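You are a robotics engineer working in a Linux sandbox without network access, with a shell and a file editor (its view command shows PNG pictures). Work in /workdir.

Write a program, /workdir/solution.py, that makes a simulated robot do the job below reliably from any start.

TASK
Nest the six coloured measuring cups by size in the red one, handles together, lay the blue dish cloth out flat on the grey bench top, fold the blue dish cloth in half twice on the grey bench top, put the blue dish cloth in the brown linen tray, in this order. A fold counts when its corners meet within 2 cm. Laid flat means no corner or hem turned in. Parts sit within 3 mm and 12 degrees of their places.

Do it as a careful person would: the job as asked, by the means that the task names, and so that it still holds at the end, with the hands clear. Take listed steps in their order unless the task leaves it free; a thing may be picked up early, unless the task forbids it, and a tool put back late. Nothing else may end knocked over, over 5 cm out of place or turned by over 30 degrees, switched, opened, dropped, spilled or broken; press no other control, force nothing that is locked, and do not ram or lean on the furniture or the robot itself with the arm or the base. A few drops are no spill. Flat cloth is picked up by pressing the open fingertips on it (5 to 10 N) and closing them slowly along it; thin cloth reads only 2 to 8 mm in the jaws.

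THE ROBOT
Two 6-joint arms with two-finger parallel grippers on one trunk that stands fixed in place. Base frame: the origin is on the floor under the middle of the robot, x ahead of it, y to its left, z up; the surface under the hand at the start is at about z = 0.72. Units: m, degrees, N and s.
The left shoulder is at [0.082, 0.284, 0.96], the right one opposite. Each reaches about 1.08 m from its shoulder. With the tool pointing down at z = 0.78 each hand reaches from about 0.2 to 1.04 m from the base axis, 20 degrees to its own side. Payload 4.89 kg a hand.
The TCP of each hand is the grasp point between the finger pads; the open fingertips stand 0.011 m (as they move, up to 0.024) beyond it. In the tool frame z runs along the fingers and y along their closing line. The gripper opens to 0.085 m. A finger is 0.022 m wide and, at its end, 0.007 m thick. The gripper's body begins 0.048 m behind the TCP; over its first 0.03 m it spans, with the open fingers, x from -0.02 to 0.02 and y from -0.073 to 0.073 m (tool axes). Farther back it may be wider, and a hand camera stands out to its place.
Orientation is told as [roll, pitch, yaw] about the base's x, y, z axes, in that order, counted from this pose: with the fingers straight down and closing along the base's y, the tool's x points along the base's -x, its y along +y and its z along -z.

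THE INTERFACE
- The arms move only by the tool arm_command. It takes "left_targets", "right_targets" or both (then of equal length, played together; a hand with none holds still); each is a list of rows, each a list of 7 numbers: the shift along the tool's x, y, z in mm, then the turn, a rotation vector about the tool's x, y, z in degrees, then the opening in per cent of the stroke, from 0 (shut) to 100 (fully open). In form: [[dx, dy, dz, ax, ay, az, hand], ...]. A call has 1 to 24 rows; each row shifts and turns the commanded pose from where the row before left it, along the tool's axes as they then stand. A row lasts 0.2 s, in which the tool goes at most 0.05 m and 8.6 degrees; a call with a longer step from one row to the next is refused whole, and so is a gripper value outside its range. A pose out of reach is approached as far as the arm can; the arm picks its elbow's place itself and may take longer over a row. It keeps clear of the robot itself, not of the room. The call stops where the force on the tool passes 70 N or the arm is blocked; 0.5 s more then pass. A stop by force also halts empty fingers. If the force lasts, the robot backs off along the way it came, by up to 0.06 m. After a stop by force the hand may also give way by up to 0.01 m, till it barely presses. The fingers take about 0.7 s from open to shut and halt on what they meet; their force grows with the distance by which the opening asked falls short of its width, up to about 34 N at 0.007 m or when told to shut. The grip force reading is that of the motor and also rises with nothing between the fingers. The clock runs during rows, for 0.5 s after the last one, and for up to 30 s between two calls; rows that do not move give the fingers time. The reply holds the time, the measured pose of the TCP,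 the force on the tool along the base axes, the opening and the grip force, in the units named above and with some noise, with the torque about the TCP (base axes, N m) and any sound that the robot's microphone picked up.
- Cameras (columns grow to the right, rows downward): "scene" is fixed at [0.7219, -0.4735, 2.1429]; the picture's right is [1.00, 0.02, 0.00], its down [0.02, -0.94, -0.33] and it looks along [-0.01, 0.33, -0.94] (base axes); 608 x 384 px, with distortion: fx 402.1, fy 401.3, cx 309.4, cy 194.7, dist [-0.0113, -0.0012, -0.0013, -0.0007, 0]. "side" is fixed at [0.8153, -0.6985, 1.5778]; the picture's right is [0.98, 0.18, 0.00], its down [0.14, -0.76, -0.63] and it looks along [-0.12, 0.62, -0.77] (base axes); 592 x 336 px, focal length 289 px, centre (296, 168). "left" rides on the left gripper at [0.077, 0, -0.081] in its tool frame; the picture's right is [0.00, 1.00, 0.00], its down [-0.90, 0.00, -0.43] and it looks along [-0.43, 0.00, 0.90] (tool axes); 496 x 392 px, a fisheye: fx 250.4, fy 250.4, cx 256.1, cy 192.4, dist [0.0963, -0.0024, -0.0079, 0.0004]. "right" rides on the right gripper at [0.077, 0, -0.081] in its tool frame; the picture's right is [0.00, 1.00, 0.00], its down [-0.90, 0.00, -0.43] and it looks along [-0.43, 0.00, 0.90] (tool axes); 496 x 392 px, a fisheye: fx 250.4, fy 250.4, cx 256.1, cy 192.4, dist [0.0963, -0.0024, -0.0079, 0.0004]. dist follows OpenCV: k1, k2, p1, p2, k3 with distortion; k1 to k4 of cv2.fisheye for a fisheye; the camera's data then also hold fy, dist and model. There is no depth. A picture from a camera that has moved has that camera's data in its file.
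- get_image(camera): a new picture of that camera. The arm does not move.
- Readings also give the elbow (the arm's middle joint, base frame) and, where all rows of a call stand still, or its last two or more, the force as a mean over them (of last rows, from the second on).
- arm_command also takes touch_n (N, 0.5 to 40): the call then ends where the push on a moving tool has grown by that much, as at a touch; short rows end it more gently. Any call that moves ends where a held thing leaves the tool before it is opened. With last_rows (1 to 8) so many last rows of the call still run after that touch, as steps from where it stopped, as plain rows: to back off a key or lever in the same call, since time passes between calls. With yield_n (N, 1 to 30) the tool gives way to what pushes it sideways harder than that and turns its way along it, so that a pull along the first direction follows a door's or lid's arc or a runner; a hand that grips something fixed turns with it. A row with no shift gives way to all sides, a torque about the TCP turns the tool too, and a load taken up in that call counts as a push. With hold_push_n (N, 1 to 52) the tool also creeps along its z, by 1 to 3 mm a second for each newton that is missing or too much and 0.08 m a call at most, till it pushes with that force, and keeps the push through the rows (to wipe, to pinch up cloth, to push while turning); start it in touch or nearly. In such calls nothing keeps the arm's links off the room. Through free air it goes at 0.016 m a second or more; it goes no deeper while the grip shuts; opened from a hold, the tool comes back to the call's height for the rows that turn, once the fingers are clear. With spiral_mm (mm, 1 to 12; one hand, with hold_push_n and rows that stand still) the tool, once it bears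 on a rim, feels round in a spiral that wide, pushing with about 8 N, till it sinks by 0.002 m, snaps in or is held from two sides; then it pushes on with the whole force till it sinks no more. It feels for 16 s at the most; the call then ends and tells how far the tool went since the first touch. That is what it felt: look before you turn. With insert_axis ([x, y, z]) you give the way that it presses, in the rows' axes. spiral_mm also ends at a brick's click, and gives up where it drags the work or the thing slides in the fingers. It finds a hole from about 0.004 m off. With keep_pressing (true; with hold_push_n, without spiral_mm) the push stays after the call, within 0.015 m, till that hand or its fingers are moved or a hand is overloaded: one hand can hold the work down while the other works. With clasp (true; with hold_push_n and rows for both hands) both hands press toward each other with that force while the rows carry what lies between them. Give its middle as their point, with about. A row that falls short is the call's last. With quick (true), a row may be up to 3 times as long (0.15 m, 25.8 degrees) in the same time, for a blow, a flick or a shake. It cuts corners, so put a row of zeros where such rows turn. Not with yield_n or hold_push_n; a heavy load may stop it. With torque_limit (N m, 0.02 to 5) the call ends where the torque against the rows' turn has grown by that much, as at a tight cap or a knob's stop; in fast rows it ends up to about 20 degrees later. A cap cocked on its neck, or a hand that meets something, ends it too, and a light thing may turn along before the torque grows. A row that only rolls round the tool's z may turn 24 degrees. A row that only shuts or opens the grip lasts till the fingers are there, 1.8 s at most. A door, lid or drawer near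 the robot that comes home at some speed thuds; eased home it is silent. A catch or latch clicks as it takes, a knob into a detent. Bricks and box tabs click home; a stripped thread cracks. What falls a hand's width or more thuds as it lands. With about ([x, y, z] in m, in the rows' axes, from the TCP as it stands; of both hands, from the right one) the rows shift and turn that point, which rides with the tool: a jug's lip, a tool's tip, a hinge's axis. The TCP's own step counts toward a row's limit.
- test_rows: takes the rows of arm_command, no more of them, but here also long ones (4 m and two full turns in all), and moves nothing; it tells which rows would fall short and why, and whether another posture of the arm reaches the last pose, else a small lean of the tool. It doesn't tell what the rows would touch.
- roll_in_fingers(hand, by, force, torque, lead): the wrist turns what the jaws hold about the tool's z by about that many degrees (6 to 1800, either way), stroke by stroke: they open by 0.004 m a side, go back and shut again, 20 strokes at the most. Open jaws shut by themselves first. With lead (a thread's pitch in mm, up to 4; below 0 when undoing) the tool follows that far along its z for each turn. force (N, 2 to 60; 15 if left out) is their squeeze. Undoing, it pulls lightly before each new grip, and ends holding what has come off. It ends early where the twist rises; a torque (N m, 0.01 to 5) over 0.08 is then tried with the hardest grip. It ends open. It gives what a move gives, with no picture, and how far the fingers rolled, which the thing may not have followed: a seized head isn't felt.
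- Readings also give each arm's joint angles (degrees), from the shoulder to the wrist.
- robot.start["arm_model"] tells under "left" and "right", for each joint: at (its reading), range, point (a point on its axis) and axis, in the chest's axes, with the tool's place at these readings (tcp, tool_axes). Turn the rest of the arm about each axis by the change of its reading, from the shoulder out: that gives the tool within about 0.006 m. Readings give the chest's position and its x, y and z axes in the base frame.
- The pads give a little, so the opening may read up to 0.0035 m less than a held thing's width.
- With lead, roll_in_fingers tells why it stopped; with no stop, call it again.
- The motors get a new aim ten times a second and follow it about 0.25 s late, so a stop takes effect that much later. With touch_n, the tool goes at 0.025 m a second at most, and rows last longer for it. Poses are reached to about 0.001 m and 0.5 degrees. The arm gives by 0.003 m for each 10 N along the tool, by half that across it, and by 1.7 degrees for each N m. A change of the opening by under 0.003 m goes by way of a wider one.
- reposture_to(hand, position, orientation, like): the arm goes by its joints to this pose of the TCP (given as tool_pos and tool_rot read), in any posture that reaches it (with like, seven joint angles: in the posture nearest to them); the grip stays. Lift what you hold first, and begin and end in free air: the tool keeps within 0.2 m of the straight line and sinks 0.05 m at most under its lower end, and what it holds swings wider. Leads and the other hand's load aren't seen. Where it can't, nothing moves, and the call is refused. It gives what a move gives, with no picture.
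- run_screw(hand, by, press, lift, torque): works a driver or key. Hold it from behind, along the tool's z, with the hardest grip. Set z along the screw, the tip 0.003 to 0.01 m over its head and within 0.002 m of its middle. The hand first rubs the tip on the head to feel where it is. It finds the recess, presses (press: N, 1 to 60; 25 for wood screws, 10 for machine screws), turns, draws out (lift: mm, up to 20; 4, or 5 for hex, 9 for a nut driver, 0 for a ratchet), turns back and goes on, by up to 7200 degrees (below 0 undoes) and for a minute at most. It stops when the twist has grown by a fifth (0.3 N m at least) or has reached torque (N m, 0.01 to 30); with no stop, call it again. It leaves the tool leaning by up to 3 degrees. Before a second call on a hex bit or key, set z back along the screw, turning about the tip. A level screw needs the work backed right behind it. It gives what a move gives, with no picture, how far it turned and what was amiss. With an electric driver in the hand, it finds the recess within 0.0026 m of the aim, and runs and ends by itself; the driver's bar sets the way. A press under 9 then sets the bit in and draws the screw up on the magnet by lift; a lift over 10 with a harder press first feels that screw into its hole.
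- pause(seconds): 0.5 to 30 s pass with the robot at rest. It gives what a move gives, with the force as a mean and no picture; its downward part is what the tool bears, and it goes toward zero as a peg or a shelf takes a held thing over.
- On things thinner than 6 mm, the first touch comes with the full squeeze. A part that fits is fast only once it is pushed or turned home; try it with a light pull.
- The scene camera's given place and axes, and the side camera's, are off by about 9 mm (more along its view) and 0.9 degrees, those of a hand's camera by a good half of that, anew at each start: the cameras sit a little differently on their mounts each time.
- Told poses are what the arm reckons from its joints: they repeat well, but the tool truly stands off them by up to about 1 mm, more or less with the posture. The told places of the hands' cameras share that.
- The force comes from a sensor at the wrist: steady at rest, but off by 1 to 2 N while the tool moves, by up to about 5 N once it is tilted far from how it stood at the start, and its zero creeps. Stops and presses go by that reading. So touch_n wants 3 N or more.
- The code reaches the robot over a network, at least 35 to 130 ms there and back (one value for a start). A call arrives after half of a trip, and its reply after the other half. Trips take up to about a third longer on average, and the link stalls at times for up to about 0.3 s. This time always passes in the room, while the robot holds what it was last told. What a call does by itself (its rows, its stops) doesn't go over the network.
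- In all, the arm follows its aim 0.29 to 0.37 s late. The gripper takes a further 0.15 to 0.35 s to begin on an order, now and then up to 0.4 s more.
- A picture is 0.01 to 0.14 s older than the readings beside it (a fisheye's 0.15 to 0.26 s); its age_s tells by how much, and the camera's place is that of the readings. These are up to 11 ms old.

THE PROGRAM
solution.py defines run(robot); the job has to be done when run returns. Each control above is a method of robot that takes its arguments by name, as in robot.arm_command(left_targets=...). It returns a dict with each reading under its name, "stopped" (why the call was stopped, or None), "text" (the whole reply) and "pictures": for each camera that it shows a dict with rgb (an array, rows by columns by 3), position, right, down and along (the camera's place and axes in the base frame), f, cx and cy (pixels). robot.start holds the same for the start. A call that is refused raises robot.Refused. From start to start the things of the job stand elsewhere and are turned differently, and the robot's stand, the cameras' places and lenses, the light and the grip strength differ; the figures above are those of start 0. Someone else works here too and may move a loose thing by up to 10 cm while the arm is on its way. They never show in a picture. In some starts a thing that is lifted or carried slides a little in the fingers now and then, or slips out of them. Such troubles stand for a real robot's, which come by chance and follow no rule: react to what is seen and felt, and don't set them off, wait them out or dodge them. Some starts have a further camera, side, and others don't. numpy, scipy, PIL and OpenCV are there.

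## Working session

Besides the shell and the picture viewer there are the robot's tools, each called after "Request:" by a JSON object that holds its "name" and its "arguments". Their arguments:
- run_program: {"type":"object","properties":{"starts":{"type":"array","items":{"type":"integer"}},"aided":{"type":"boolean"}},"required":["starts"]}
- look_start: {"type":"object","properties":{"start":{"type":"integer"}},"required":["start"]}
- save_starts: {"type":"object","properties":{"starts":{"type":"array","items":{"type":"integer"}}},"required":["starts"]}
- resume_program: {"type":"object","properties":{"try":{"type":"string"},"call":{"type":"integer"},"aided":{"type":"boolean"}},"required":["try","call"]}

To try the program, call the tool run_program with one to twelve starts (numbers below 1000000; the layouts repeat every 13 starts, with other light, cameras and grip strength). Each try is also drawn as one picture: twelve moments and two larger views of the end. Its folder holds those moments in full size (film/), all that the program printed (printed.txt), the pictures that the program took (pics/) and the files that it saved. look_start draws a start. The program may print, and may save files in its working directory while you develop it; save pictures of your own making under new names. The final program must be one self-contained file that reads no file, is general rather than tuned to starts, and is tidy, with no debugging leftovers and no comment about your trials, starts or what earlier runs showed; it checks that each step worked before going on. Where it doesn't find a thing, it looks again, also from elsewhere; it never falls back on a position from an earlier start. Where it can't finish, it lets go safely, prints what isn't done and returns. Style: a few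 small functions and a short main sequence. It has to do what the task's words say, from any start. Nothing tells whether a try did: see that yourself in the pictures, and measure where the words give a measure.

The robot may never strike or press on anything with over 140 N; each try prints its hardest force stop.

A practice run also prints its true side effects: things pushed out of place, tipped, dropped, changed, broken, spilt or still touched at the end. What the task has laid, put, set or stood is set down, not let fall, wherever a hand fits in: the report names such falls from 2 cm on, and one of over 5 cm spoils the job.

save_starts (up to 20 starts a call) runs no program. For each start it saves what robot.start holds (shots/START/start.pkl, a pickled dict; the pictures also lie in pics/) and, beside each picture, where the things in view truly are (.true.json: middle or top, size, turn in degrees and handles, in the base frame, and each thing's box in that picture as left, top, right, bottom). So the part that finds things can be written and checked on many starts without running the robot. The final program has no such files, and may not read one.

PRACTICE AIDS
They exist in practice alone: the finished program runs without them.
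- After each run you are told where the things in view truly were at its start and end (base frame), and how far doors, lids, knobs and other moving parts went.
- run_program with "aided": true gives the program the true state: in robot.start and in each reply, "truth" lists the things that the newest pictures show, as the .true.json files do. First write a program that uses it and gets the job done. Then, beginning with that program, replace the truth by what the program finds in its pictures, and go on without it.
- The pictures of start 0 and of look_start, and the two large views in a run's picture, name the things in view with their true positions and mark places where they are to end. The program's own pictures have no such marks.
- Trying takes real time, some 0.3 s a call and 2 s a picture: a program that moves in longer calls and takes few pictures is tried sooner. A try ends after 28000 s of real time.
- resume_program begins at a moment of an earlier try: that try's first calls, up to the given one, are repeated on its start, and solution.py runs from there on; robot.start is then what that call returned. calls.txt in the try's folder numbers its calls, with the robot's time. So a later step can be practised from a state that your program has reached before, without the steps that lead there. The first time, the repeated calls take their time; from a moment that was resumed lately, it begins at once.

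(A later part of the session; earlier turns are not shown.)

View /workdir/runs/057_start238/film.png

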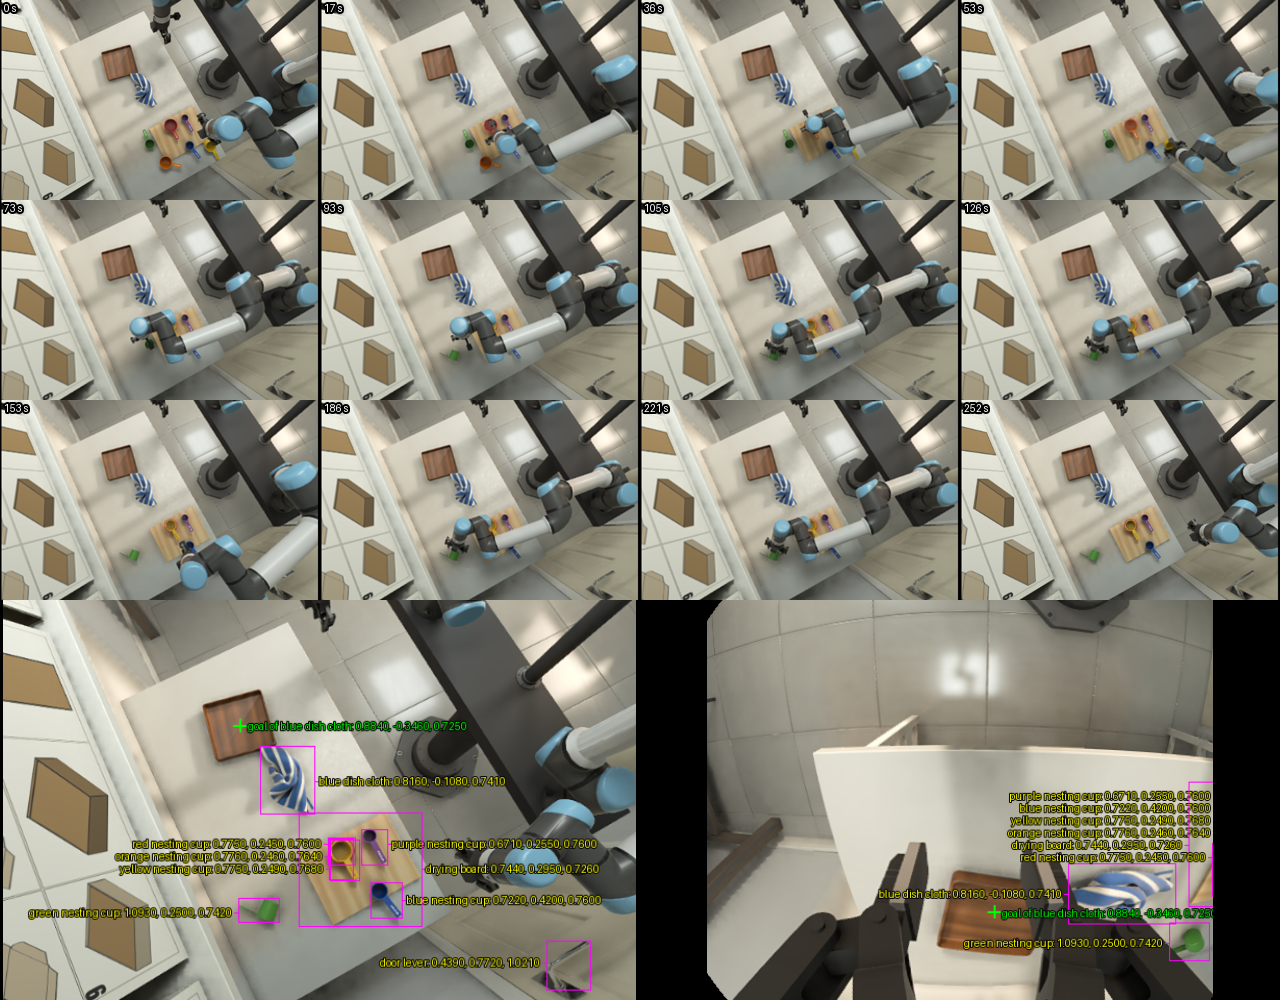

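```bash
cd /workdir && cat src/base.py src/reach.py && sed -n 45,75p runs/057_start238/calls.txt | cut -c1-250
```

```text
import functools
import itertools
import re
from collections import namedtuple

import cv2
import numpy as np
from scipy import ndimage
from scipy.spatial.transform import Rotation as Rot

HANDS = ("left", "right")
OUTWARD = {"left": 1.0, "right": -1.0}
DOWN = np.diag([-1.0, 1.0, -1.0])      # tool axes with the fingers straight down
UP = np.array([0.0, 0.0, 1.0])
STROKE = 0.085
STILL = [(None, None, None)]          # a waypoint that keeps position, axes and gap


class Stuck(Exception):
    """A step can't be finished."""


class Spoilt(Stuck):
    """A step with the cloth went wrong, so that it has to be laid out anew."""


def unit(v):
    v = np.asarray(v, float)
    return v / max(np.linalg.norm(v), 1e-12)


def wrap(deg):
    return (deg + 180.0) % 360.0 - 180.0


def turn(axis, deg):
    return Rot.from_rotvec(unit(axis) * np.radians(deg)).as_matrix()


def down(yaw=0.0, pitch=0.0, roll=0.0):
    """Tool axes for an orientation told as the robot tells it."""
    return Rot.from_euler("xyz", [roll, pitch, yaw], degrees=True).as_matrix() @ DOWN


def tip_reach(gap):
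    """How far the fingertips stand beyond the TCP at this opening."""
    sine = 0.651 - (STROKE - gap) / 0.1143
    return 0.011 + 0.05715 * (np.sqrt(1 - sine ** 2) - 0.759)


def solve(misfit, x, soft, prior=None, rounds=4):
    """Robust least squares from x on; a prior is (expected values, weights). Also gives the misfit left."""
    expected, weights = prior or (x, np.full(len(x), 1e-3))
    for _ in range(rounds):
        left = misfit(x)
        slopes = np.stack([(misfit(x + d) - left) / 1e-5 for d in np.eye(len(x)) * 1e-5], axis=1)
        trust = 1 / (1 + (left / soft) ** 2)
        normal = slopes.T @ (slopes * trust[:, None]) + np.diag(weights ** 2)
        x = x - np.linalg.solve(normal, slopes.T @ (trust * left) + weights ** 2 * (x - expected))
    return x, misfit(x)


def heading(deg):
    return np.array([np.cos(np.radians(deg)), np.sin(np.radians(deg)), 0.0])


def bearing(v):
    return np.degrees(np.arctan2(v[1], v[0]))


def level(v):
    return np.array([v[0], v[1], 0.0])


def swing_twist(start, end):
    """The turn between two tool orientations: a tilt of the tool's z (rotation vector), then a roll (degrees)."""
    relative = start.T @ end
    axis = np.cross(UP, relative[:, 2])
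    swing = unit(axis) * np.arctan2(np.linalg.norm(axis), relative[2, 2])
    return swing, bearing((Rot.from_rotvec(-swing).as_matrix() @ relative)[:, 0])


class Arms:
    """Moves of both hands to poses in the base frame."""

    def __init__(self, robot):
        self.robot = robot
        self.now = robot.start
        self.gap = {h: min(self.now[h + "_finger_gap"], STROKE) for h in HANDS}

    def pos(self, hand):
        return np.array(self.now[hand + "_tool_pos"], float)

    def rot(self, hand):
        roll, pitch, yaw = self.now[hand + "_tool_rot"]
        return down(yaw, pitch, roll)

    def force(self, hand):
        return np.array(self.now.get(hand + "_mean force", self.now[hand + "_force"]), float)

    def width(self, hand):
        return self.now[hand + "_finger_gap"]

    def rows(self, paths, step, spin):
        """Rows that take each hand through its (position, axes, gap) waypoints, in step, and the waypoint of each row."""
        state = {h: (self.pos(h), self.rot(h), self.gap[h]) for h in paths}
        rows, marks = {h: [] for h in paths}, []
        for k in range(max(len(path) for path in paths.values())):
            legs, count = {}, 1
            for h, path in paths.items():
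                p0, r0, _ = state[h]
                state[h] = [old if new is None else new for old, new in zip(state[h], (path[k:] + STILL)[0])]
                p1, r1, gap = state[h]
                swing, twist = swing_twist(r0, r1)
                twist += 360 * round((wrist_roll(h, p0, r0) - wrist_roll(h, p1, r1) - twist) / 360)
                legs[h] = (np.subtract(p1, p0), r0, swing, twist, gap)
                count = max(count, int(np.ceil(max(np.linalg.norm(legs[h][0]) / step,
                                                   np.hypot(np.degrees(np.linalg.norm(swing)), twist) / spin))))
            for h, (shift, r0, swing, twist, gap) in legs.items():
                axes = [r0 @ Rot.from_rotvec(swing * t).as_matrix() @ turn(UP, twist * t)
                        for t in np.linspace(0, 1, count + 1)]
                for a, b in zip(axes, axes[1:]):
                    row = [*(a.T @ shift * 1000 / count), *Rot.from_matrix(a.T @ b).as_rotvec(degrees=True),
                           np.clip(gap / STROKE * 100, 0, 100)]
                    rows[h].append([round(float(v), 4) for v in row])
            marks += [k] * count
        return rows, marks

    def move(self, paths, step=0.045, spin=8.4, **options):
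        """Plays the waypoints; returns why the robot stopped, or None. What leaves an opening hand is no reason to stop."""
        rows, marks = self.rows(paths, step, spin)
        for first in range(0, len(marks), 24):
            part = {h: r[first:first + 24] for h, r in rows.items()}
            self.now = self.robot.arm_command(**{h + "_targets": r for h, r in part.items()}, **options)
            self.gap.update({h: r[-1][6] / 100 * STROKE for h, r in part.items()})
            left = re.search(r"row (\d+) \((\w+) hand\): the held thing left", self.now["stopped"] or "")
            if left and self.gap.get(left[2], 0) > 0.001:
                done = marks[min(first + max(int(left[1]) - 1, 0), len(marks) - 1)]
                return self.move({h: path[done:] or STILL for h, path in paths.items()}, step, spin, **options)
            if self.now["stopped"]:
                break
        return self.now["stopped"]

    def go(self, hand, pos=None, rot=None, gap=None, **options):
        return self.move({hand: [(pos, rot, gap)]}, **options)

    def picture(self, camera):
        self.shot = self.robot.get_image(camera=camera)
        return self.shot["pictures"][camera]


ARM_BASE = {"left": np.array([0.06, 0.42, 0.96]), "right": np.array([0.06, -0.42, 0.96])}
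FULL_STRETCH = 0.805                   # shoulder to first wrist joint, elbow still a little bent
FULL_ROLL = 173.5                      # of the last joint, either way
HAND_BALLS = np.array([[0, 0.03, -0.01, 0.016], [0, -0.03, -0.01, 0.016], [0, 0.042, -0.055, 0.026],   # centre, radius
                       [0, -0.042, -0.055, 0.026], [0, 0, -0.11, 0.045], [0, 0, -0.175, 0.048],
                       [0, 0, -0.242, 0.07], [0.077, 0, -0.09, 0.032]])


def first_wrist(hand, pos, rot):
    """The first wrist joint seen from the shoulder, and the arm's heading, with the tool at this pose."""
    wrist = np.asarray(pos) - 0.242 * rot[:, 2] - ARM_BASE[hand]
    swing = np.degrees(np.arcsin(min(0.134 / np.hypot(*wrist[:2]), 1.0)))
    ahead = heading(bearing(wrist) + OUTWARD[hand] * swing)
    return wrist - 0.1 * unit(np.cross(rot[:, 2], np.cross(UP, ahead))), ahead


def stretch(hand, pos, rot):
    joint, ahead = first_wrist(hand, pos, rot)
    return np.hypot(joint @ ahead, joint[2])


def wrist_roll(hand, pos, rot):
    """The angle of the arm's last joint with the tool at this pose."""
    link = np.cross(rot[:, 2], np.cross(UP, first_wrist(hand, pos, rot)[1])) @ rot
    return bearing(-link)


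def reaches(hand, pos, rot):
    return stretch(hand, pos, rot) < FULL_STRETCH and abs(wrist_roll(hand, pos, rot)) < FULL_ROLL


def leaned(hand, pos, rot, axis=None, most=60):
    """The orientation nearest to rot, leaned outward (about axis, if given) as far as the arm needs to reach pos."""
    outward = np.cross(unit(level(np.asarray(pos) - ARM_BASE[hand])), UP)
    axis = outward if axis is None else axis * np.sign(axis @ outward)
    for angle in range(0, most + 1, 2):
        tilted = turn(axis, angle) @ rot
        if stretch(hand, pos, tilted) < FULL_STRETCH:
            break
    return tilted


def arm_balls(hand, pos, rot):
    """Balls (centre and radius) that cover the hand, the wrist and the forearm."""
    joint, ahead = first_wrist(hand, pos, rot)
    inline = (joint @ ahead) * ahead + joint[2] * UP
    span = np.linalg.norm(inline)
    along = (0.425 ** 2 - 0.392 ** 2 + span ** 2) / (2 * span)
    rise = unit(np.cross(inline, np.cross(UP, ahead))) * np.sqrt(max(0.425 ** 2 - along ** 2, 0))
    links = np.vstack([joint, np.linspace(inline, inline * along / span + rise, 6)]) + ARM_BASE[hand]
    return np.r_[np.c_[pos + HAND_BALLS[:, :3] @ rot.T, HAND_BALLS[:, 3]], np.c_[links, np.full(7, 0.065)]]


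def room_between(poses):
    """The least distance between the two arms at these tool poses."""
    a, b = (arm_balls(h, *poses[h][:2]) for h in HANDS)
    return np.min(np.linalg.norm(a[:, None, :3] - b[:, :3], axis=2) - a[:, 3:] - b[:, 3])
45 67.2 s arm_command
46 67.3 s get_image
47 72.7 s arm_command
48 72.7 s get_image
49 74.5 s arm_command
50 76.0 s arm_command
51 76.1 s get_image
52 77.1 s arm_command
53 78.8 s arm_command
54 81.0 s arm_command
55 83.0 s arm_command
56 85.1 s arm_command
57 87.2 s arm_command
58 88.4 s arm_command
59 90.1 s arm_command
60 92.7 s arm_command
61 92.7 s get_image
62 95.7 s arm_command
63 95.7 s get_image
64 99.0 s arm_command
65 99.1 s get_image
66 101.7 s arm_command
67 103.0 s arm_command
68 103.1 s get_image
69 104.1 s arm_command
70 105.4 s arm_command
71 107.2 s arm_command
72 108.3 s arm_command
73 109.2 s arm_command
74 112.4 s arm_command
75 112.4 s get_image
```

```bash
cd /workdir && for s in 231 232 233 234 235 236 237 239 240 241 242; do echo "== $s"; grep -E '^(PH|DROOP|SIDE|INTRAY|SPOILT|!!SHORT|TAB)' runs/057_start$s/out.txt | cut -c1-200; done; cat src/dbg.py
```

```text
== 231
TAB 1 True [2.1, 2.1] 466.8
PH #48 bit1   -283    2  74 | -284    0  73 | 293 [2.1, 2.1] 0.796 470.0
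PH #51 laid1   -16    1  32 |  -17    0  35 | 38 [2.1, 2.1] 0.759 479.2
PH #54 fold1     3    2   1 |    1   -2   2 | 3 [39.9, 39.9] 0.729 495.0
TAB 2 True [2.7, 2.7] 545.3
PH #59 bit2    143   -3   1 |  142    0   1 | -142    0  73 | -144    2  78 | 297 [2.7, 2.7] 0.798 547.8
PH #61 laid2    10    1   3 |    9    3   2 |  -10   -3  36 |   -8   -1  39 | 41 [2.7, 3.2] 0.759 556.6
PH #63 fold2     1   -1   2 |    0    4   1 |   -4   -3   7 |    4    0   3 | 10 [39.9, 39.9] 0.736 568.7
SIDE [0.673, -0.059] box -4 true [-0.005, -0.002]
PH #65 slid      1   -1   2 |    0    4   1 |   -5   -2   5 |    4    0   4 | 9 [39.9, 65.1] 0.734 585.0
DROOP [[2.0, -17.0], [7.0, -18.0]]
TAB T True [39.9, 6.7] 596.1
PH #66 taken     2   -2   2 |    1    3   1 |   -8   -2   6 |    3   -1   4 | 11 [39.9, 6.7] 0.755 596.1
PH #67 laidT     2   -1   7 |    4    3   6 |   -8   -1  11 |    2    0   8 | 14 [39.9, 6.3] 0.757 614.2
PH #68 tray      2   -1   7 |    4    3   6 |   -8   -1  11 |    2   -1   8 | 13 [39.9, 40.7] 0.749 622.3
INTRAY [0.005, -0.0]
== 232
TAB None True [2.8, 2.0] 381.6
TAB 1 True [2.0, 2.0] 468.4
PH #48 bit1   -279    9  51 | -293   -3  69 | 301 [2.0, 2.0] 0.792 471.6
PH #51 laid1   -26    1  16 |  -21   -5  32 | 38 [2.0, 2.0] 0.753 480.7
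PH #54 fold1    -3    1   2 |   -4   -4   4 | 6 [40.0, 40.0] 0.736 496.4
TAB 2 True [2.8, 2.8] 545.9
PH #59 bit2    139    3  16 |  139    0  15 | -139   -4  67 | -141    1  73 | 286 [2.8, 2.8] 0.795 548.5
PH #61 laid2     8    1   7 |    8   -1   5 |  -10   -3  31 |   -7    2  34 | 33 [2.8, 2.8] 0.76 556.9
PH #63 fold2     0    2   3 |    0    0   1 |   -5   -2   7 |    3    0   4 | 9 [40.0, 40.3] 0.741 569.5
SIDE [0.671, -0.044] box 0 true [-0.002, 0.004]
PH #65 slid      1    2   3 |    1    0   1 |   -5   -2   7 |    4    1   4 | 10 [40.0, 64.7] 0.741 584.9
DROOP [[6.0, -2.0], [6.0, -14.0]]
TAB T True [40.0, 12.0] 595.7
PH #66 taken     1    2   3 |    1    0   1 |   -5   -2   7 |    4    1   4 | 10 [40.0, 12.0] 0.757 595.7
PH #67 laidT     3    0   7 |   -1   -3   6 |  -11    5  11 |    9   -2   8 | 21 [40.0, 3.9] 0.779 614.6
PH #68 tray      4   -1   7 |   -1   -3   6 |  -12    5  11 |    9   -1   8 | 22 [40.0, 40.3] 0.747 623.3
INTRAY [-0.001, 0.015]
== 233
TAB None True [2.0, 2.0] 378.1
TAB 1 True [2.0, 2.0] 492.9
PH #59 bit1   -276   -3  73 | -291   -4  69 | 299 [2.0, 2.0] 0.794 495.9
PH #62 laid1    -7   -3  18 |   -9   -6  28 | 30 [2.0, 2.0] 0.75 505.3
PH #65 fold1    -2    2   0 |   -1   -1  12 | 12 [40.4, 40.4] 0.733 520.7
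TAB 2 True [2.7, 3.2] 571.8
PH #70 bit2    142    1   1 |  140   -2   1 | -141    1  68 | -141    1  70 | 291 [2.7, 3.2] 0.79 574.4
PH #72 laid2     8    1   1 |    6   -2   1 |   -8    1  28 |   -7    1  28 | 31 [2.7, 3.2] 0.748 583.0
PH #74 fold2     4   -1   2 |    2   -3   1 |  -10    3  20 |    2    1   5 | 23 [40.0, 40.4] 0.74 595.4
SIDE [0.575, -0.028] box 0 true [-0.0, 0.003]
PH #76 slid      5    0   2 |    2   -2   1 |   -9    2  20 |    3    1   5 | 23 [40.0, 65.2] 0.74 610.7
DROOP [[5.0, -8.0], [7.0, -19.0]]
TAB T True [40.0, 3.2] 621.9
PH #77 taken     7   -1   2 |    4   -3   1 |  -15    5  22 |    5    0   5 | 30 [40.0, 3.2] 0.767 621.9
PH #78 laidT     6   -2   6 |    2   -5   6 |  -15    5  23 |    7    2  10 | 28 [40.0, 3.2] 0.764 640.5
PH #79 tray      7   -2   6 |    2   -5   6 |  -15    5  23 |    7    2  10 | 28 [40.0, 39.6] 0.753 649.3
INTRAY [-0.012, 0.011]
== 234
TAB 1 True [2.0, 1.5] 395.3
PH #46 bit1   -291    1  71 | -290    1  64 | 299 [2.0, 1.5] 0.792 398.4
PH #49 laid1   -21   -2  36 |  -17   -1  25 | 41 [1.5, 1.5] 0.758 407.5
PH #52 fold1     0    1   3 |   -1   -1   2 | 3 [40.0, 39.6] 0.727 423.5
TAB 2 True [3.3, 2.4] 458.0
PH #55 bit2    141   -2   6 |  141   -2   2 | -141    1  69 | -141    3  71 | 290 [3.3, 2.4] 0.791 461.1
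PH #57 laid2    10    0   6 |   10    1   2 |  -10   -1  32 |   -8    1  32 | 36 [3.3, 2.4] 0.753 469.9
PH #59 fold2     1    1   3 |    1    1   1 |   -2   -2   5 |    1   -1   4 | 6 [39.6, 40.5] 0.737 482.5
SIDE [0.686, -0.033] box -11 true [-0.002, 0.0]
PH #61 slid      1    1   3 |    1    2   1 |   -2   -2   5 |    1   -1   4 | 6 [39.6, 65.1] 0.729 498.0
DROOP [[2.0, -7.0], [2.0, -13.0]]
TAB T True [39.6, 12.3] 509.1
PH #62 taken     1    1   3 |    1    1   1 |   -2   -3   5 |    1   -1   4 | 6 [39.6, 12.3] 0.759 509.1
PH #63 laidT     7    2  11 |    7    0   6 |   -9   -2  10 |   -5    0   9 | 17 [39.6, 12.1] 0.762 528.3
PH #64 tray      7    2  11 |    7    1   6 |   -8   -2  10 |   -5   -1   9 | 16 [39.6, 40.5] 0.744 536.4
INTRAY [-0.008, 0.003]
== 235
TAB None True [2.0, 2.0] 328.6
TAB 1 True [2.0, 2.0] 438.7
PH #53 bit1   -290    2  55 | -287    0  71 | 295 [2.0, 2.0] 0.793 441.8
PH #56 laid1   -11    6  20 |  -14   -2  30 | 33 [2.0, 2.0] 0.751 451.0
PH #59 fold1    -2    3   1 |   -5    0   9 | 10 [40.4, 40.4] 0.731 466.4
TAB 2 True [2.9, 2.9] 515.5
PH #64 bit2    142    3   8 |  140    1   7 | -139   -4  71 | -141    1  77 | 291 [2.9, 2.9] 0.797 518.1
PH #66 laid2     7    3   8 |    5    1   7 |   -6   -4  31 |   -4    1  33 | 28 [2.9, 2.9] 0.753 526.6
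PH #68 fold2     2    3   6 |   -1    1   5 |   -3   -4   7 |    3    1   8 | 9 [40.0, 40.0] 0.737 538.9
SIDE [0.564, -0.072] box -8 true [0.001, 0.003]
PH #70 slid      1    3   6 |   -1    1   5 |   -4   -4   7 |    3    0   8 | 9 [40.0, 65.3] 0.737 554.0
DROOP [[2.0, -6.0], [6.0, -7.0]]
TAB T True [40.0, 6.4] 565.0
PH #71 taken     2    3   6 |    0    1   5 |   -3   -4   7 |    3    0   8 | 9 [40.0, 6.4] 0.756 565.0
PH #72 laidT     2    2  10 |   -2    0   9 |   -4   -4  12 |    4    0  12 | 8 [40.0, 5.2] 0.76 584.9
PH #73 tray      2    2  10 |   -2    0   9 |   -3   -3  12 |    4    0  12 | 8 [40.0, 39.6] 0.742 597.6
INTRAY [-0.007, -0.004]
== 236
!!SHORT left 97.0 [0.776, 0.2416, 0.8927] [0.7752, 0.2416, 0.8924] stopped in row 6 (left hand): the held thing left the tool; the commanded pose is now the measured one 0.0 [-0.1, 0.5, -0.3]
!!SHORT left 145.4 [0.4536, 0.4522, 0.8305] [0.4773, 0.4561, 0.8629] None 0.0762 [1.1, -0.1, -0.2]
!!SHORT left 146.3 [0.4677, 0.4533, 0.8164] [0.4774, 0.4561, 0.8629] None 0.0762 [0.9, -0.1, 0.1]
!!SHORT left 147.5 [0.4907, 0.4569, 0.7951] [0.4774, 0.4561, 0.8629] None 0.0762 [0.8, -0.2, 0.0]
TAB 1 True [1.9, 1.9] 458.2
PH #47 bit1   -287   -1  69 | -289   -9  57 | 295 [1.9, 1.9] 0.791 461.2
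PH #50 laid1   -12    3  29 |  -16   -7  21 | 31 [1.9, 1.9] 0.752 470.4
PH #53 fold1     0    2   5 |    0   -4   3 | 5 [40.0, 40.0] 0.729 486.4
TAB 2 True [2.9, 2.9] 537.9
PH #58 bit2    142   -2   6 |  142   -1   1 | -142    1  72 | -143    1  76 | 295 [2.9, 2.9] 0.796 540.6
PH #60 laid2     8    0   7 |    8    1   1 |   -8    0  31 |   -6    0  32 | 34 [2.9, 2.9] 0.752 549.4
PH #62 fold2     3    0   3 |    2    1   1 |   -5    0   6 |    0   -2   3 | 9 [40.0, 40.3] 0.737 561.6
SIDE [0.563, 0.067] box -10 true [0.005, 0.008]
PH #64 slid      3    1   3 |    2    1   1 |   -5    1   6 |    0   -2   3 | 9 [40.0, 64.6] 0.737 576.1
DROOP [[6.0, 2.0], [11.0, 3.0]]
TAB T True [40.0, 6.7] 587.2
PH #65 taken     3    0   3 |    2    1   1 |   -5    1   6 |    0   -1   3 | 9 [40.0, 6.7] 0.756 587.2
PH #66 laidT     2    0   8 |   -1   -1   6 |   -3    3  11 |    2   -2   9 | 8 [40.0, 6.1] 0.761 606.2
PH #67 tray      2    0   8 |   -1   -1   6 |   -3    3  11 |    2   -1   9 | 7 [40.0, 40.0] 0.744 614.3
INTRAY [-0.007, -0.001]
== 237
TAB None True [1.9, 1.9] 610.5
TAB 1 True [1.9, 1.9] 693.0
PH #59 bit1   -292    6  66 | -289    2  73 | 299 [1.9, 1.9] 0.794 695.9
PH #62 laid1   -12    2  21 |  -17   -2  34 | 38 [1.9, 1.9] 0.755 704.8
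PH #65 fold1    -1    2   2 |   -2   -1   6 | 6 [40.0, 40.0] 0.731 719.9
TAB 2 True [3.0, 3.0] 752.5
PH #68 bit2    141   -4   2 |  139   -6   1 | -138    3  67 | -141    7  73 | 291 [3.0, 3.0] 0.793 755.0
PH #70 laid2     9   -1   3 |    8   -3   2 |   -9    1  28 |   -6    4  31 | 33 [3.0, 3.0] 0.751 763.4
PH #72 fold2     1   -2   3 |    0   -3   1 |   -6    0  13 |    3    4   6 | 14 [39.6, 40.3] 0.737 775.0
SIDE [0.632, 0.025] box -2 true [-0.001, -0.001]
PH #74 slid      1   -2   3 |    0   -3   1 |   -6    0  13 |    3    4   6 | 14 [39.6, 64.8] 0.737 789.6
DROOP [[3.0, -8.0], [4.0, -11.0]]
TAB T True [39.6, 11.5] 800.1
PH #75 taken     1   -1   3 |    0   -2   1 |   -6    0  12 |    3    4   5 | 13 [39.6, 11.5] 0.756 800.1
PH #76 laidT     9    3   7 |    4    2   6 |  -24  -13  11 |   11    7   9 | 40 [39.6, 4.4] 0.759 819.0
PH #77 tray      8    3   7 |    5    2   6 |  -24  -13  11 |   11    7  10 | 40 [39.6, 40.0] 0.747 827.0
INTRAY [-0.016, 0.0]
== 239
TAB 1 True [1.5, 2.0] 391.3
PH #42 bit1   -288    4  72 | -286    5  72 | 296 [1.5, 2.0] 0.795 394.4
PH #45 laid1   -18    5  34 |  -18    4  35 | 39 [1.5, 2.0] 0.756 403.5
PH #48 fold1    -1    5   4 |    0    2   4 | 6 [39.6, 40.0] 0.73 419.0
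TAB 2 True [2.4, 3.3] 467.8
PH #53 bit2    143    1   5 |  138   -1   1 | -140   -1  72 | -139    1  74 | 291 [2.4, 3.3] 0.795 470.4
PH #55 laid2    10    1   5 |    6   -1   1 |   -8   -1  36 |   -8    1  34 | 38 [2.4, 3.3] 0.756 479.1
PH #57 fold2     2    1   3 |   -2   -1   1 |    0   -2   6 |    1    2   4 | 5 [40.5, 40.5] 0.736 491.2
SIDE [0.672, -0.053] box -11 true [0.001, 0.003]
PH #59 slid      2    1   3 |   -2   -1   1 |    0   -2   6 |    1    2   5 | 6 [40.5, 65.1] 0.73 506.4
DROOP [[2.0, -7.0], [4.0, -2.0]]
TAB T True [40.5, 5.9] 517.2
PH #60 taken     2    1   3 |   -2   -1   1 |    0   -2   6 |    2    2   5 | 6 [40.5, 5.9] 0.757 517.2
PH #61 laidT     3    1   8 |   -1   -1   6 |   -3   -2  11 |    1    1  10 | 7 [40.5, 4.0] 0.771 536.1
PH #62 tray      3    1   8 |   -1   -1   6 |   -3   -2  11 |    1    1  10 | 7 [40.5, 40.5] 0.741 544.7
INTRAY [0.002, 0.002]
== 240
TAB 1 True [2.3, 1.9] 308.1
PH #39 bit1   -289    7  68 | -287    4  67 | 296 [2.3, 1.9] 0.79 311.2
PH #42 laid1   -11    5  28 |  -16    0  26 | 30 [1.9, 1.9] 0.749 320.2
PH #45 fold1     1    4   1 |   -1    1   2 | 4 [39.9, 39.5] 0.729 335.8
TAB 2 True [3.0, 2.7] 386.7
PH #50 bit2    143   -1   3 |  140    0   2 | -141   -1  70 | -141    2  72 | 292 [3.0, 2.7] 0.794 389.6
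PH #52 laid2     7   -2   2 |    4   -1   1 |   -7   -1  29 |   -5    2  29 | 30 [3.0, 2.7] 0.752 398.2
PH #54 fold2     0   -1   3 |   -2    0   1 |   -1   -1   7 |    3    1   6 | 7 [40.7, 40.7] 0.735 410.2
SIDE [0.524, 0.019] box -7 true [0.0, 0.003]
PH #56 slid      0   -1   3 |   -2    0   1 |   -1   -1   7 |    3    1   6 | 7 [40.7, 65.4] 0.73 425.6
DROOP [[2.0, 2.0], [5.0, -5.0]]
TAB T True [40.7, 6.8] 437.0
PH #57 taken     0   -1   3 |   -2    0   1 |   -1   -1   6 |    3    1   6 | 7 [40.7, 6.8] 0.757 437.0
PH #58 laidT     1    0   8 |   -3    0   6 |   -2   -1  11 |    4    2  10 | 9 [40.7, 6.1] 0.76 453.0
PH #59 tray      1    0   8 |   -4    0   6 |   -2   -1  11 |    5    1  10 | 9 [40.7, 40.3] 0.742 461.0
INTRAY [-0.006, 0.003]
== 241
TAB None True [2.0, 1.6] 431.7
TAB 1 True [2.0, 9.2] 575.8
PH #53 bit1   -285   -5  69 | -271    2  47 | 293 [2.0, 9.2] 0.795 578.9
PH #56 laid1   -14    1  25 |  -30    6  11 | 32 [2.0, 8.8] 0.752 588.0
PH #59 fold1    -4    1   1 |   -1    1  12 | 12 [40.4, 39.6] 0.733 603.2
TAB 2 True [2.7, 2.4] 636.7
PH #62 bit2    142    1   6 |  141   -2   5 | -142    2  69 | -140    0  69 | 291 [2.7, 2.4] 0.789 639.5
PH #64 laid2     7   -1   5 |    7   -3   4 |   -6    4  28 |   -7    2  25 | 28 [2.7, 2.4] 0.75 648.2
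PH #66 fold2     3   -2   4 |    3   -5   3 |   -5    3  21 |    0    3   5 | 21 [40.0, 40.0] 0.744 660.5
SIDE [0.519, 0.002] box -2 true [0.002, 0.005]
PH #68 slid      3   -2   4 |    3   -4   2 |   -6    3  21 |    0    3   5 | 22 [40.0, 64.8] 0.741 675.9
DROOP [[6.0, -1.0], [9.0, -18.0]]
TAB T True [40.0, 8.8] 686.8
PH #69 taken     3   -2   4 |    3   -4   2 |   -7    3  18 |    0    3   5 | 20 [40.0, 8.8] 0.758 686.8
PH #70 laidT     4   -3   9 |    2   -6   9 |  -12    5  20 |    6    4   9 | 21 [40.0, 3.6] 0.764 712.3
SPOILT the folded cloth is out of shape 720.5
PH #71 tray      4   -3   9 |    2   -6   9 |  -11    5  20 |    5    4   9 | 20 [40.0, 40.0] 0.752 720.5
INTRAY [-0.005, -0.008]
TAB 1 True [2.0, 2.0] 957.7
PH #92 bit1   -291    3  65 | -285    6  66 | 298 [2.0, 2.0] 0.793 961.0
PH #95 laid1   -10    1  22 |  -12    2  23 | 26 [2.0, 2.0] 0.751 970.2
PH #98 fold1    -1    1   1 |    2    4   5 | 6 [40.4, 40.0] 0.73 985.6
TAB 2 True [2.7, 2.7] 1020.4
PH #101 bit2    142   -3   2 |  141   -4   1 | -143    3  71 | -142    3  73 | 293 [2.7, 2.7] 0.793 1022.9
PH #103 laid2     7    0   3 |    7   -1   1 |   -7    0  30 |   -7    0  28 | 33 [2.4, 2.7] 0.75 1031.6
PH #104 fold2     2    0   2 |    1    0   1 |   -2   -1  12 |   -2    0   9 | 12 [40.0, 40.4] 0.736 1040.9
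== 242
TAB 1 True [2.0, 2.0] 430.8
PH #40 bit1   -297    0  65 | -287   -1  67 | 304 [2.0, 2.0] 0.789 433.8
PH #43 laid1   -14    3  26 |  -14    1  29 | 32 [1.6, 2.0] 0.75 442.8
PH #46 fold1    -6    2   1 |   -2    1   2 | 6 [40.0, 40.3] 0.734 457.8
TAB 2 True [2.9, 2.9] 505.6
PH #51 bit2    143    3   2 |  141   -2   1 | -142   -3  71 | -143    2  74 | 295 [2.9, 2.9] 0.794 508.2
PH #53 laid2     7    2   2 |    5   -4   1 |   -7   -1  31 |   -5    4  31 | 33 [2.9, 2.9] 0.751 516.6
PH #55 fold2     2    3   2 |    0   -4   1 |   -3   -2  10 |    1    3   3 | 10 [40.3, 40.3] 0.746 528.5
SIDE [0.567, -0.042] box -1 true [-0.0, 0.001]
PH #57 slid      2    2   2 |   -1   -4   1 |   -3   -2  10 |    1    2   3 | 10 [40.3, 65.2] 0.746 542.2
DROOP [[3.0, -5.0], [5.0, -5.0]]
TAB T True [40.3, 4.0] 553.1
PH #58 taken     3    2   2 |    0   -4   1 |   -3   -2  10 |    2    2   3 | 11 [40.3, 4.0] 0.764 553.1
PH #59 laidT     3    3   7 |    0   -2   6 |   -6   -3  13 |    3    2   8 | 13 [40.3, 4.3] 0.764 571.6
PH #60 tray      3    3   7 |    0   -1   6 |   -6   -4  14 |    3    2   8 | 13 [40.3, 40.0] 0.748 579.5
INTRAY [-0.005, -0.0]

import pickle, time
LOG = []
def say(*a):
    with open('out.txt', 'a') as f:
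        print(*[np.round(x, 4).tolist() if isinstance(x, (np.ndarray, float)) else x for x in a], file=f)
def cloth(arms):
    for th in getattr(arms, 'shot', arms.now).get('truth', []):
        if th['name'] == 'blue dish cloth':
            return th
def thing(arms, name):
    for th in getattr(arms, 'shot', {}).get('truth', []) + arms.robot.start.get('truth', []):
        if th['name'] == name:
            return th
def keep(entry):
    LOG.append(entry)
    with open('log.pkl', 'ab') as f:
        pickle.dump(entry, f)
def snap(arms, cam, tag):
    if cam not in HANDS and cam not in arms.robot.start['pictures']: return
    arms.picture(cam)
    keep((tag, cam, {**arms.now, **arms.shot}))
    c = cloth(arms)
    say('pic', len(LOG) - 1, tag, cam, arms.now['time_s'], c and (c['own_corners'], c['lies_open'], c['top_z']))
    return c
_move = Arms.move
def _checked(self, paths, *a, **k):
    s = _move(self, paths, *a, **k)
    for h, path in paths.items():
        goal = [p for p, _, _ in path if p is not None]
        if 'touch_n' not in k and (s or (goal and 'hold_push_n' not in k and np.linalg.norm(goal[-1] - self.pos(h)) > 0.012)):
            say('!!SHORT', h, self.now['time_s'], np.array(goal[-1] if goal else [0]), self.pos(h), s, self.width(h), self.force(h))
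    return s
Arms.move = _checked
NPIC = [0]
def sides(c):
    oc = np.array(c['own_corners'])
    return (np.linalg.norm(oc - np.roll(oc, 1, 0), axis=1) * 1000).round().astype(int).tolist()
def gaps(c):
    c = np.array(c['own_corners']); return sorted(int(round(1000 * np.linalg.norm(c[i] - c[j]))) for i, j in itertools.combinations(range(4), 2))
def shown(top, corners, plan, tag, points=()):
    rig = RIG[0]; im = RIG[1].sample(top.points)[:, :, ::-1].astype(np.float32)
    im = np.clip(im * min(2.2, 225 / np.percentile(im, 98)), 0, 255).astype(np.uint8)
    px = lambda q: tuple(int(round(a)) for a in ((q - top.origin)[1::-1] / CELL))
    for k in corners:
        cv2.putText(im, '%d' % (k.fit * 100), px(k.pos), 0, 0.38, (0, 0, 0), 1)
    c = cloth(rig)
    for k in (c['own_corners'] if c else []): cv2.circle(im, px(np.array(k)), 2, (0, 0, 255), -1)
    for h, g in (plan.grips if plan else {}).items():
        s = start_of(g); cv2.line(im, px(s - g.inward * g.gap / 2), px(s + g.inward * g.gap / 2), (0, 255, 255) if h == 'left' else (0, 128, 255), 2)
    for p in points: cv2.circle(im, px(p), 2, (0, 255, 0), -1)
    cv2.imwrite('top_%02d_%s.png' % (NPIC[0], tag), im[20:-20, 20:-20])
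    say('SEE', NPIC[0], '#%d' % (len(LOG) - 1), tag, 't', rig.now['time_s'], 'area %.3f' % (top.area / SIDE ** 2), [int(k.fit * 100) for k in corners],
        c and ('open', c['lies_open'], sides(c) if tag in ('p', 'open') else gaps(c), c['top_z']),
        plan and 'plan facing %d yaw %d span %.3f/%.3f away %d' % (plan.facing, plan.yaw, plan.span, plan.hold.length, plan.away))
    NPIC[0] += 1
RIG = []
_view = Rig.view
def _logged(self, hand):
    v = _view(self, hand)
    RIG[:] = [self, v]
    keep(('view', hand, {**self.now, **self.shot, 'mount': self.mount[hand]}))
    return v
Rig.view = _logged
def told(rig, bench):
    b, tr, bo = (thing(rig, n) for n in ('grey bench top', 'linen tray', 'drying board'))
    say('BENCH', bench.edge, bench.lane, bench.tray.middle, bench.tray.yaw, bench.board,
        b and tr and bo and ('err', round(bench.edge - b['top'][0] + 0.345, 3), (bench.tray.middle - tr['top']).round(3).tolist(), round(bench.board[1] - bo['centre'][1] + 0.125, 3)))
def fresh(robot):
    """For resumed tries."""
    robot.start = {**robot.start, **robot.pause(seconds=0.5)}
    rig = Rig.__new__(Rig); Arms.__init__(rig, robot)
    rig.mount = {h: (np.zeros(6), 9) for h in HANDS}
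    rig.move({h: [(PARK[h], down(), STROKE)] + STILL * 2 for h in HANDS})
    for h in HANDS: rig.view(h)
    robot.start['pictures'] = {}
    return rig
def fake_nest(rig, bench):
    bench.nest = [Cup('red', bench.board + [0.03, 0.047, 0.088], turn(UP, 90))]
def true_bench(rig):
    b = Bench.__new__(Bench); top, tr, bo = (thing(rig, n) for n in ('grey bench top', 'linen tray', 'drying board'))
    b.edge = top['top'][0] - 0.345; b.tray = Tray(np.array(tr['top']), wrap(4 * tr['yaw']) / 4)
    b.board = np.array([bo['centre'][0], bo['centre'][1] - 0.125, 0.72]); fake_nest(rig, b)
    return b
REC = {}

def boxed(top, box, tag, points=()):
    shown(top, [], None, tag, points); c = cloth(RIG[0])
    say('BOX', tag, box.middle[:2].round(3), 'yaw %.1f depth %.3f width %.3f filled %.2f' % box[1:], c and c['own_corners'])

ORDER = [0, 1, 2, 3]
def true_corners():
    for e in LOG[::-1]:
        for t in e[2].get('truth', []):
            if t['name'] == 'blue dish cloth': return np.array(t['own_corners']), t
def set_order(ring):
    if not LOG or true_corners() is None: return
    oc, c = true_corners(); near, far = np.argsort(oc[:, 0]).reshape(2, 2)
    near = near[np.argsort(oc[near, 1])]; far = far[np.argsort(oc[far, 1])]
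    ORDER[:] = [near[1], far[1], far[0], near[0]]
    say('FLAT', sides(c), c['top_z'], 'err', np.round([(k.pos - oc[np.linalg.norm(oc - k.pos, axis=1).argmin()])[:2] * 1000 for k in ring]).astype(int).tolist())
def phase(rig, tag, yaw=0.0, cam=None):
    """Layers L1..L4 along the heading yaw (u), across it (v), and up."""
    if cam: rig.picture(cam); keep((tag, cam, {**rig.now, **rig.shot}))
    if true_corners() is None: return
    oc, c = true_corners(); oc = oc[ORDER]; w = [round(rig.width(h) * 1000, 1) for h in HANDS]
    if tag[-1] == '1':
        r = (np.array([oc[0] - oc[1], oc[3] - oc[2]]) @ turn(UP, yaw) * 1000).round().astype(int); worst = np.linalg.norm(r, axis=1).max()
    else:
        r = ((oc - level(oc.mean(0)) - 0.72 * UP) @ turn(UP, yaw) * 1000).round().astype(int); worst = gaps(c)[-1]
    say('PH #%d' % (len(LOG) - 1), '%-6s' % tag, ' '.join('%4d %4d %3d |' % tuple(v) for v in r), '%d' % worst, w, c['top_z'], rig.now['time_s'])

def seen(spots, tag):
    if true_corners() is None: return
    oc = true_corners()[0]; out = []
    for k in spots:
        if k is None: out.append('None'); continue
        d = (k.pos - oc)[:, :2]; near = d[np.linalg.norm(d, axis=1) < max(0.025, np.linalg.norm(d, axis=1).min() + 1e-6)]
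        out.append('%s yaw %.1f fit %.2f err %s' % (k.pos[:2].round(3), wrap(4 * bearing(k.hems[0])) / 4, k.fit, (near * 1000).round().astype(int).tolist()))
    say('CN #%d' % (len(LOG) - 1), tag, *out)

def tabs(rig, tag, hands=HANDS):
    """Corners near the hands: how far behind the lower fingertip, and how far off its pad."""
    rig.picture(hands[-1]); keep((tag, hands[-1], {**rig.now, **rig.shot}))
    if true_corners() is None: return
    oc = true_corners()[0][ORDER]; out = []
    for i, c in enumerate(oc):
        h = min(hands, key=lambda h: np.linalg.norm(rig.pos(h) - c)); r = rig.rot(h); n = r[:, 1] * np.sign(r[2, 1]); g = rig.width(h)
        d = c - (rig.pos(h) + tip_reach(min(g, STROKE)) * r[:, 2] - g / 2 * n)
        if np.linalg.norm(d) < 0.06: out.append('L%d s %3d off %3d side %3d z %3d |' % (i + 1, *np.round([-d @ r[:, 2] * 1000, d @ n * 1000, abs(d @ r[:, 0]) * 1000, c[2] * 1000 - 720])))
    say('TAB #%d' % (len(LOG) - 1), '%-5s' % tag, *out, [round(rig.width(h) * 1000, 1) for h in hands])


def hook(name, before=None, after=None, owner=None):
    G = hook.__globals__; f = getattr(owner, name) if owner else G[name]
    def g(*a, **k):
        if before: before(*a, **k)
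        r = f(*a, **k)
        if after: after(r, *a, **k)
        return r
    setattr(owner, name, g) if owner else G.__setitem__(name, g)
ST = dict(top=None, corners=[], fold='1')
T = lambda rig: rig.now['time_s']
hook('nest_cups', lambda rig, bench: told(rig, bench), lambda r, rig, bench: say('NESTED', T(rig)))
hook('seated', None, lambda r, s, name: say('seated', name, r, T(s.rig)), Nester)
hook('stand_up', lambda s, cup: say('stand', cup.name, T(s.rig)), None, Nester)
hook('release', lambda s: say('TRY', s.held and s.held.name, s.rig.width('left'), T(s.rig)), None, Nester)
hook('see_cloth', None, lambda r, *a: ST.update(top=r))
hook('corner_holds', lambda corners: ST.update(corners=corners))
hook('choose_plan', None, lambda r, *a: shown(ST['top'], ST['corners'], r, 'p'))
hook('pinch', None, lambda r, rig, shifts: say('pinch', r, [rig.width(h) for h in shifts], T(rig)))
hook('pull_taut', None, lambda r, rig, span, *a: say('taut', span, r, rig.now['stopped']))
hook('fetch', lambda rig, *a: say('FETCH', T(rig)))
hook('haul', lambda rig, *a: say('HAUL', holding(rig), T(rig)))
def _surveyed(r, rig, bench, box):
    ring, faults = r; tc = true_corners()
    say('CLOSE #%d' % (len(LOG) - 4), T(rig), ''.join('-bw'[0 if k.kind is None else k.kind + 1] for k in ring),
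        ','.join('%s%d' % ('t' if abs(wrap(4 * (bearing(f.inward) - box.yaw))) > 90 else 'c', f.depth * 1000) for f in faults) or 'ok',
        '|', tc and (sides(tc[1]), tc[1]['top_z'], [int(1000 * np.linalg.norm((tc[0] - k.pos)[:, :2], axis=1).min()) for k in ring]))
hook('survey', lambda *a: shown(ST['top'], [], None, 'open'), _surveyed)
hook('stroke_out', lambda rig, bench, f: say('stroke', f.pos[:2].round(3), round(bearing(f.inward)), f.depth, T(rig)))
hook('turn_over', lambda *a: ST.update(fold=None), lambda r, rig, *a: say('FLIPPED', T(rig)))
hook('fold_twice', lambda rig, bench, ring: set_order(ring))
hook('fold', lambda rig, bench, near, *a: ST.update(fold=str(3 - len(near))))
hook('see_corner', None, lambda r, *a: seen([r], 'corner'))
def _bitten(r, rig, *a):
    say('TAB', ST['fold'], r, [round(rig.width(h) * 1000, 2) for h in HANDS], T(rig))
hook('bite', None, _bitten)
hook('take_end', None, lambda r, rig, *a: ST['fold'] and phase(rig, 'bit' + ST['fold'], 0, 'right'))
hook('slip_out', lambda rig, back: ST['fold'] and phase(rig, 'laid' + ST['fold'], (bearing(back) + 180) * (ST['fold'] == 'T'), 'right'))
hook('take_folded', lambda *a: ST.update(fold='T'), lambda r, rig, *a: phase(rig, 'taken', 0, 'right'))
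_folded_box = folded_box
def folded_box(rig, bench, aim, width, near=0.0):
    try: return _folded_box(rig, bench, aim, width, near)
    finally:
        boxed(ST['top'], outline_box(ST['top'], near), 'box'); phase(rig, 'tray' if ST['fold'] == 'T' else 'fold' + ST['fold'], near + 180 * (ST['fold'] == 'T'))
        if ST['fold'] == 'T': say('INTRAY', ((outline_box(ST['top'], near).middle - bench.tray.middle) @ turn(UP, near))[:2].round(3))
class Spoilt(Stuck):
    def __init__(self, why): super().__init__(why); say('SPOILT', why, RIG and T(RIG[0]))
def _side(r, rig, square):
    tc = true_corners()
    if tc: say('SIDE', r[:2].round(3), 'box %d' % (1000 * (r - square.middle + square.depth / 2 * heading(square.yaw)) @ heading(square.yaw)), 'true', np.sort((np.array(tc[1]['corners']) - r) @ heading(square.yaw))[:2].round(3))
hook('near_side', None, _side)
def _before_bite(rig, hem, *a):
    if ST['fold'] == 'T':
        phase(rig, 'slid', 0, 'right'); tc = true_corners()
        if tc: c = np.array(tc[1]['corners']); say('DROOP', ((c[np.argsort(c[:, 0])[:2]] - hem)[:, [0, 2]] * 1000).round().tolist())
hook('bite', _before_bite)
```

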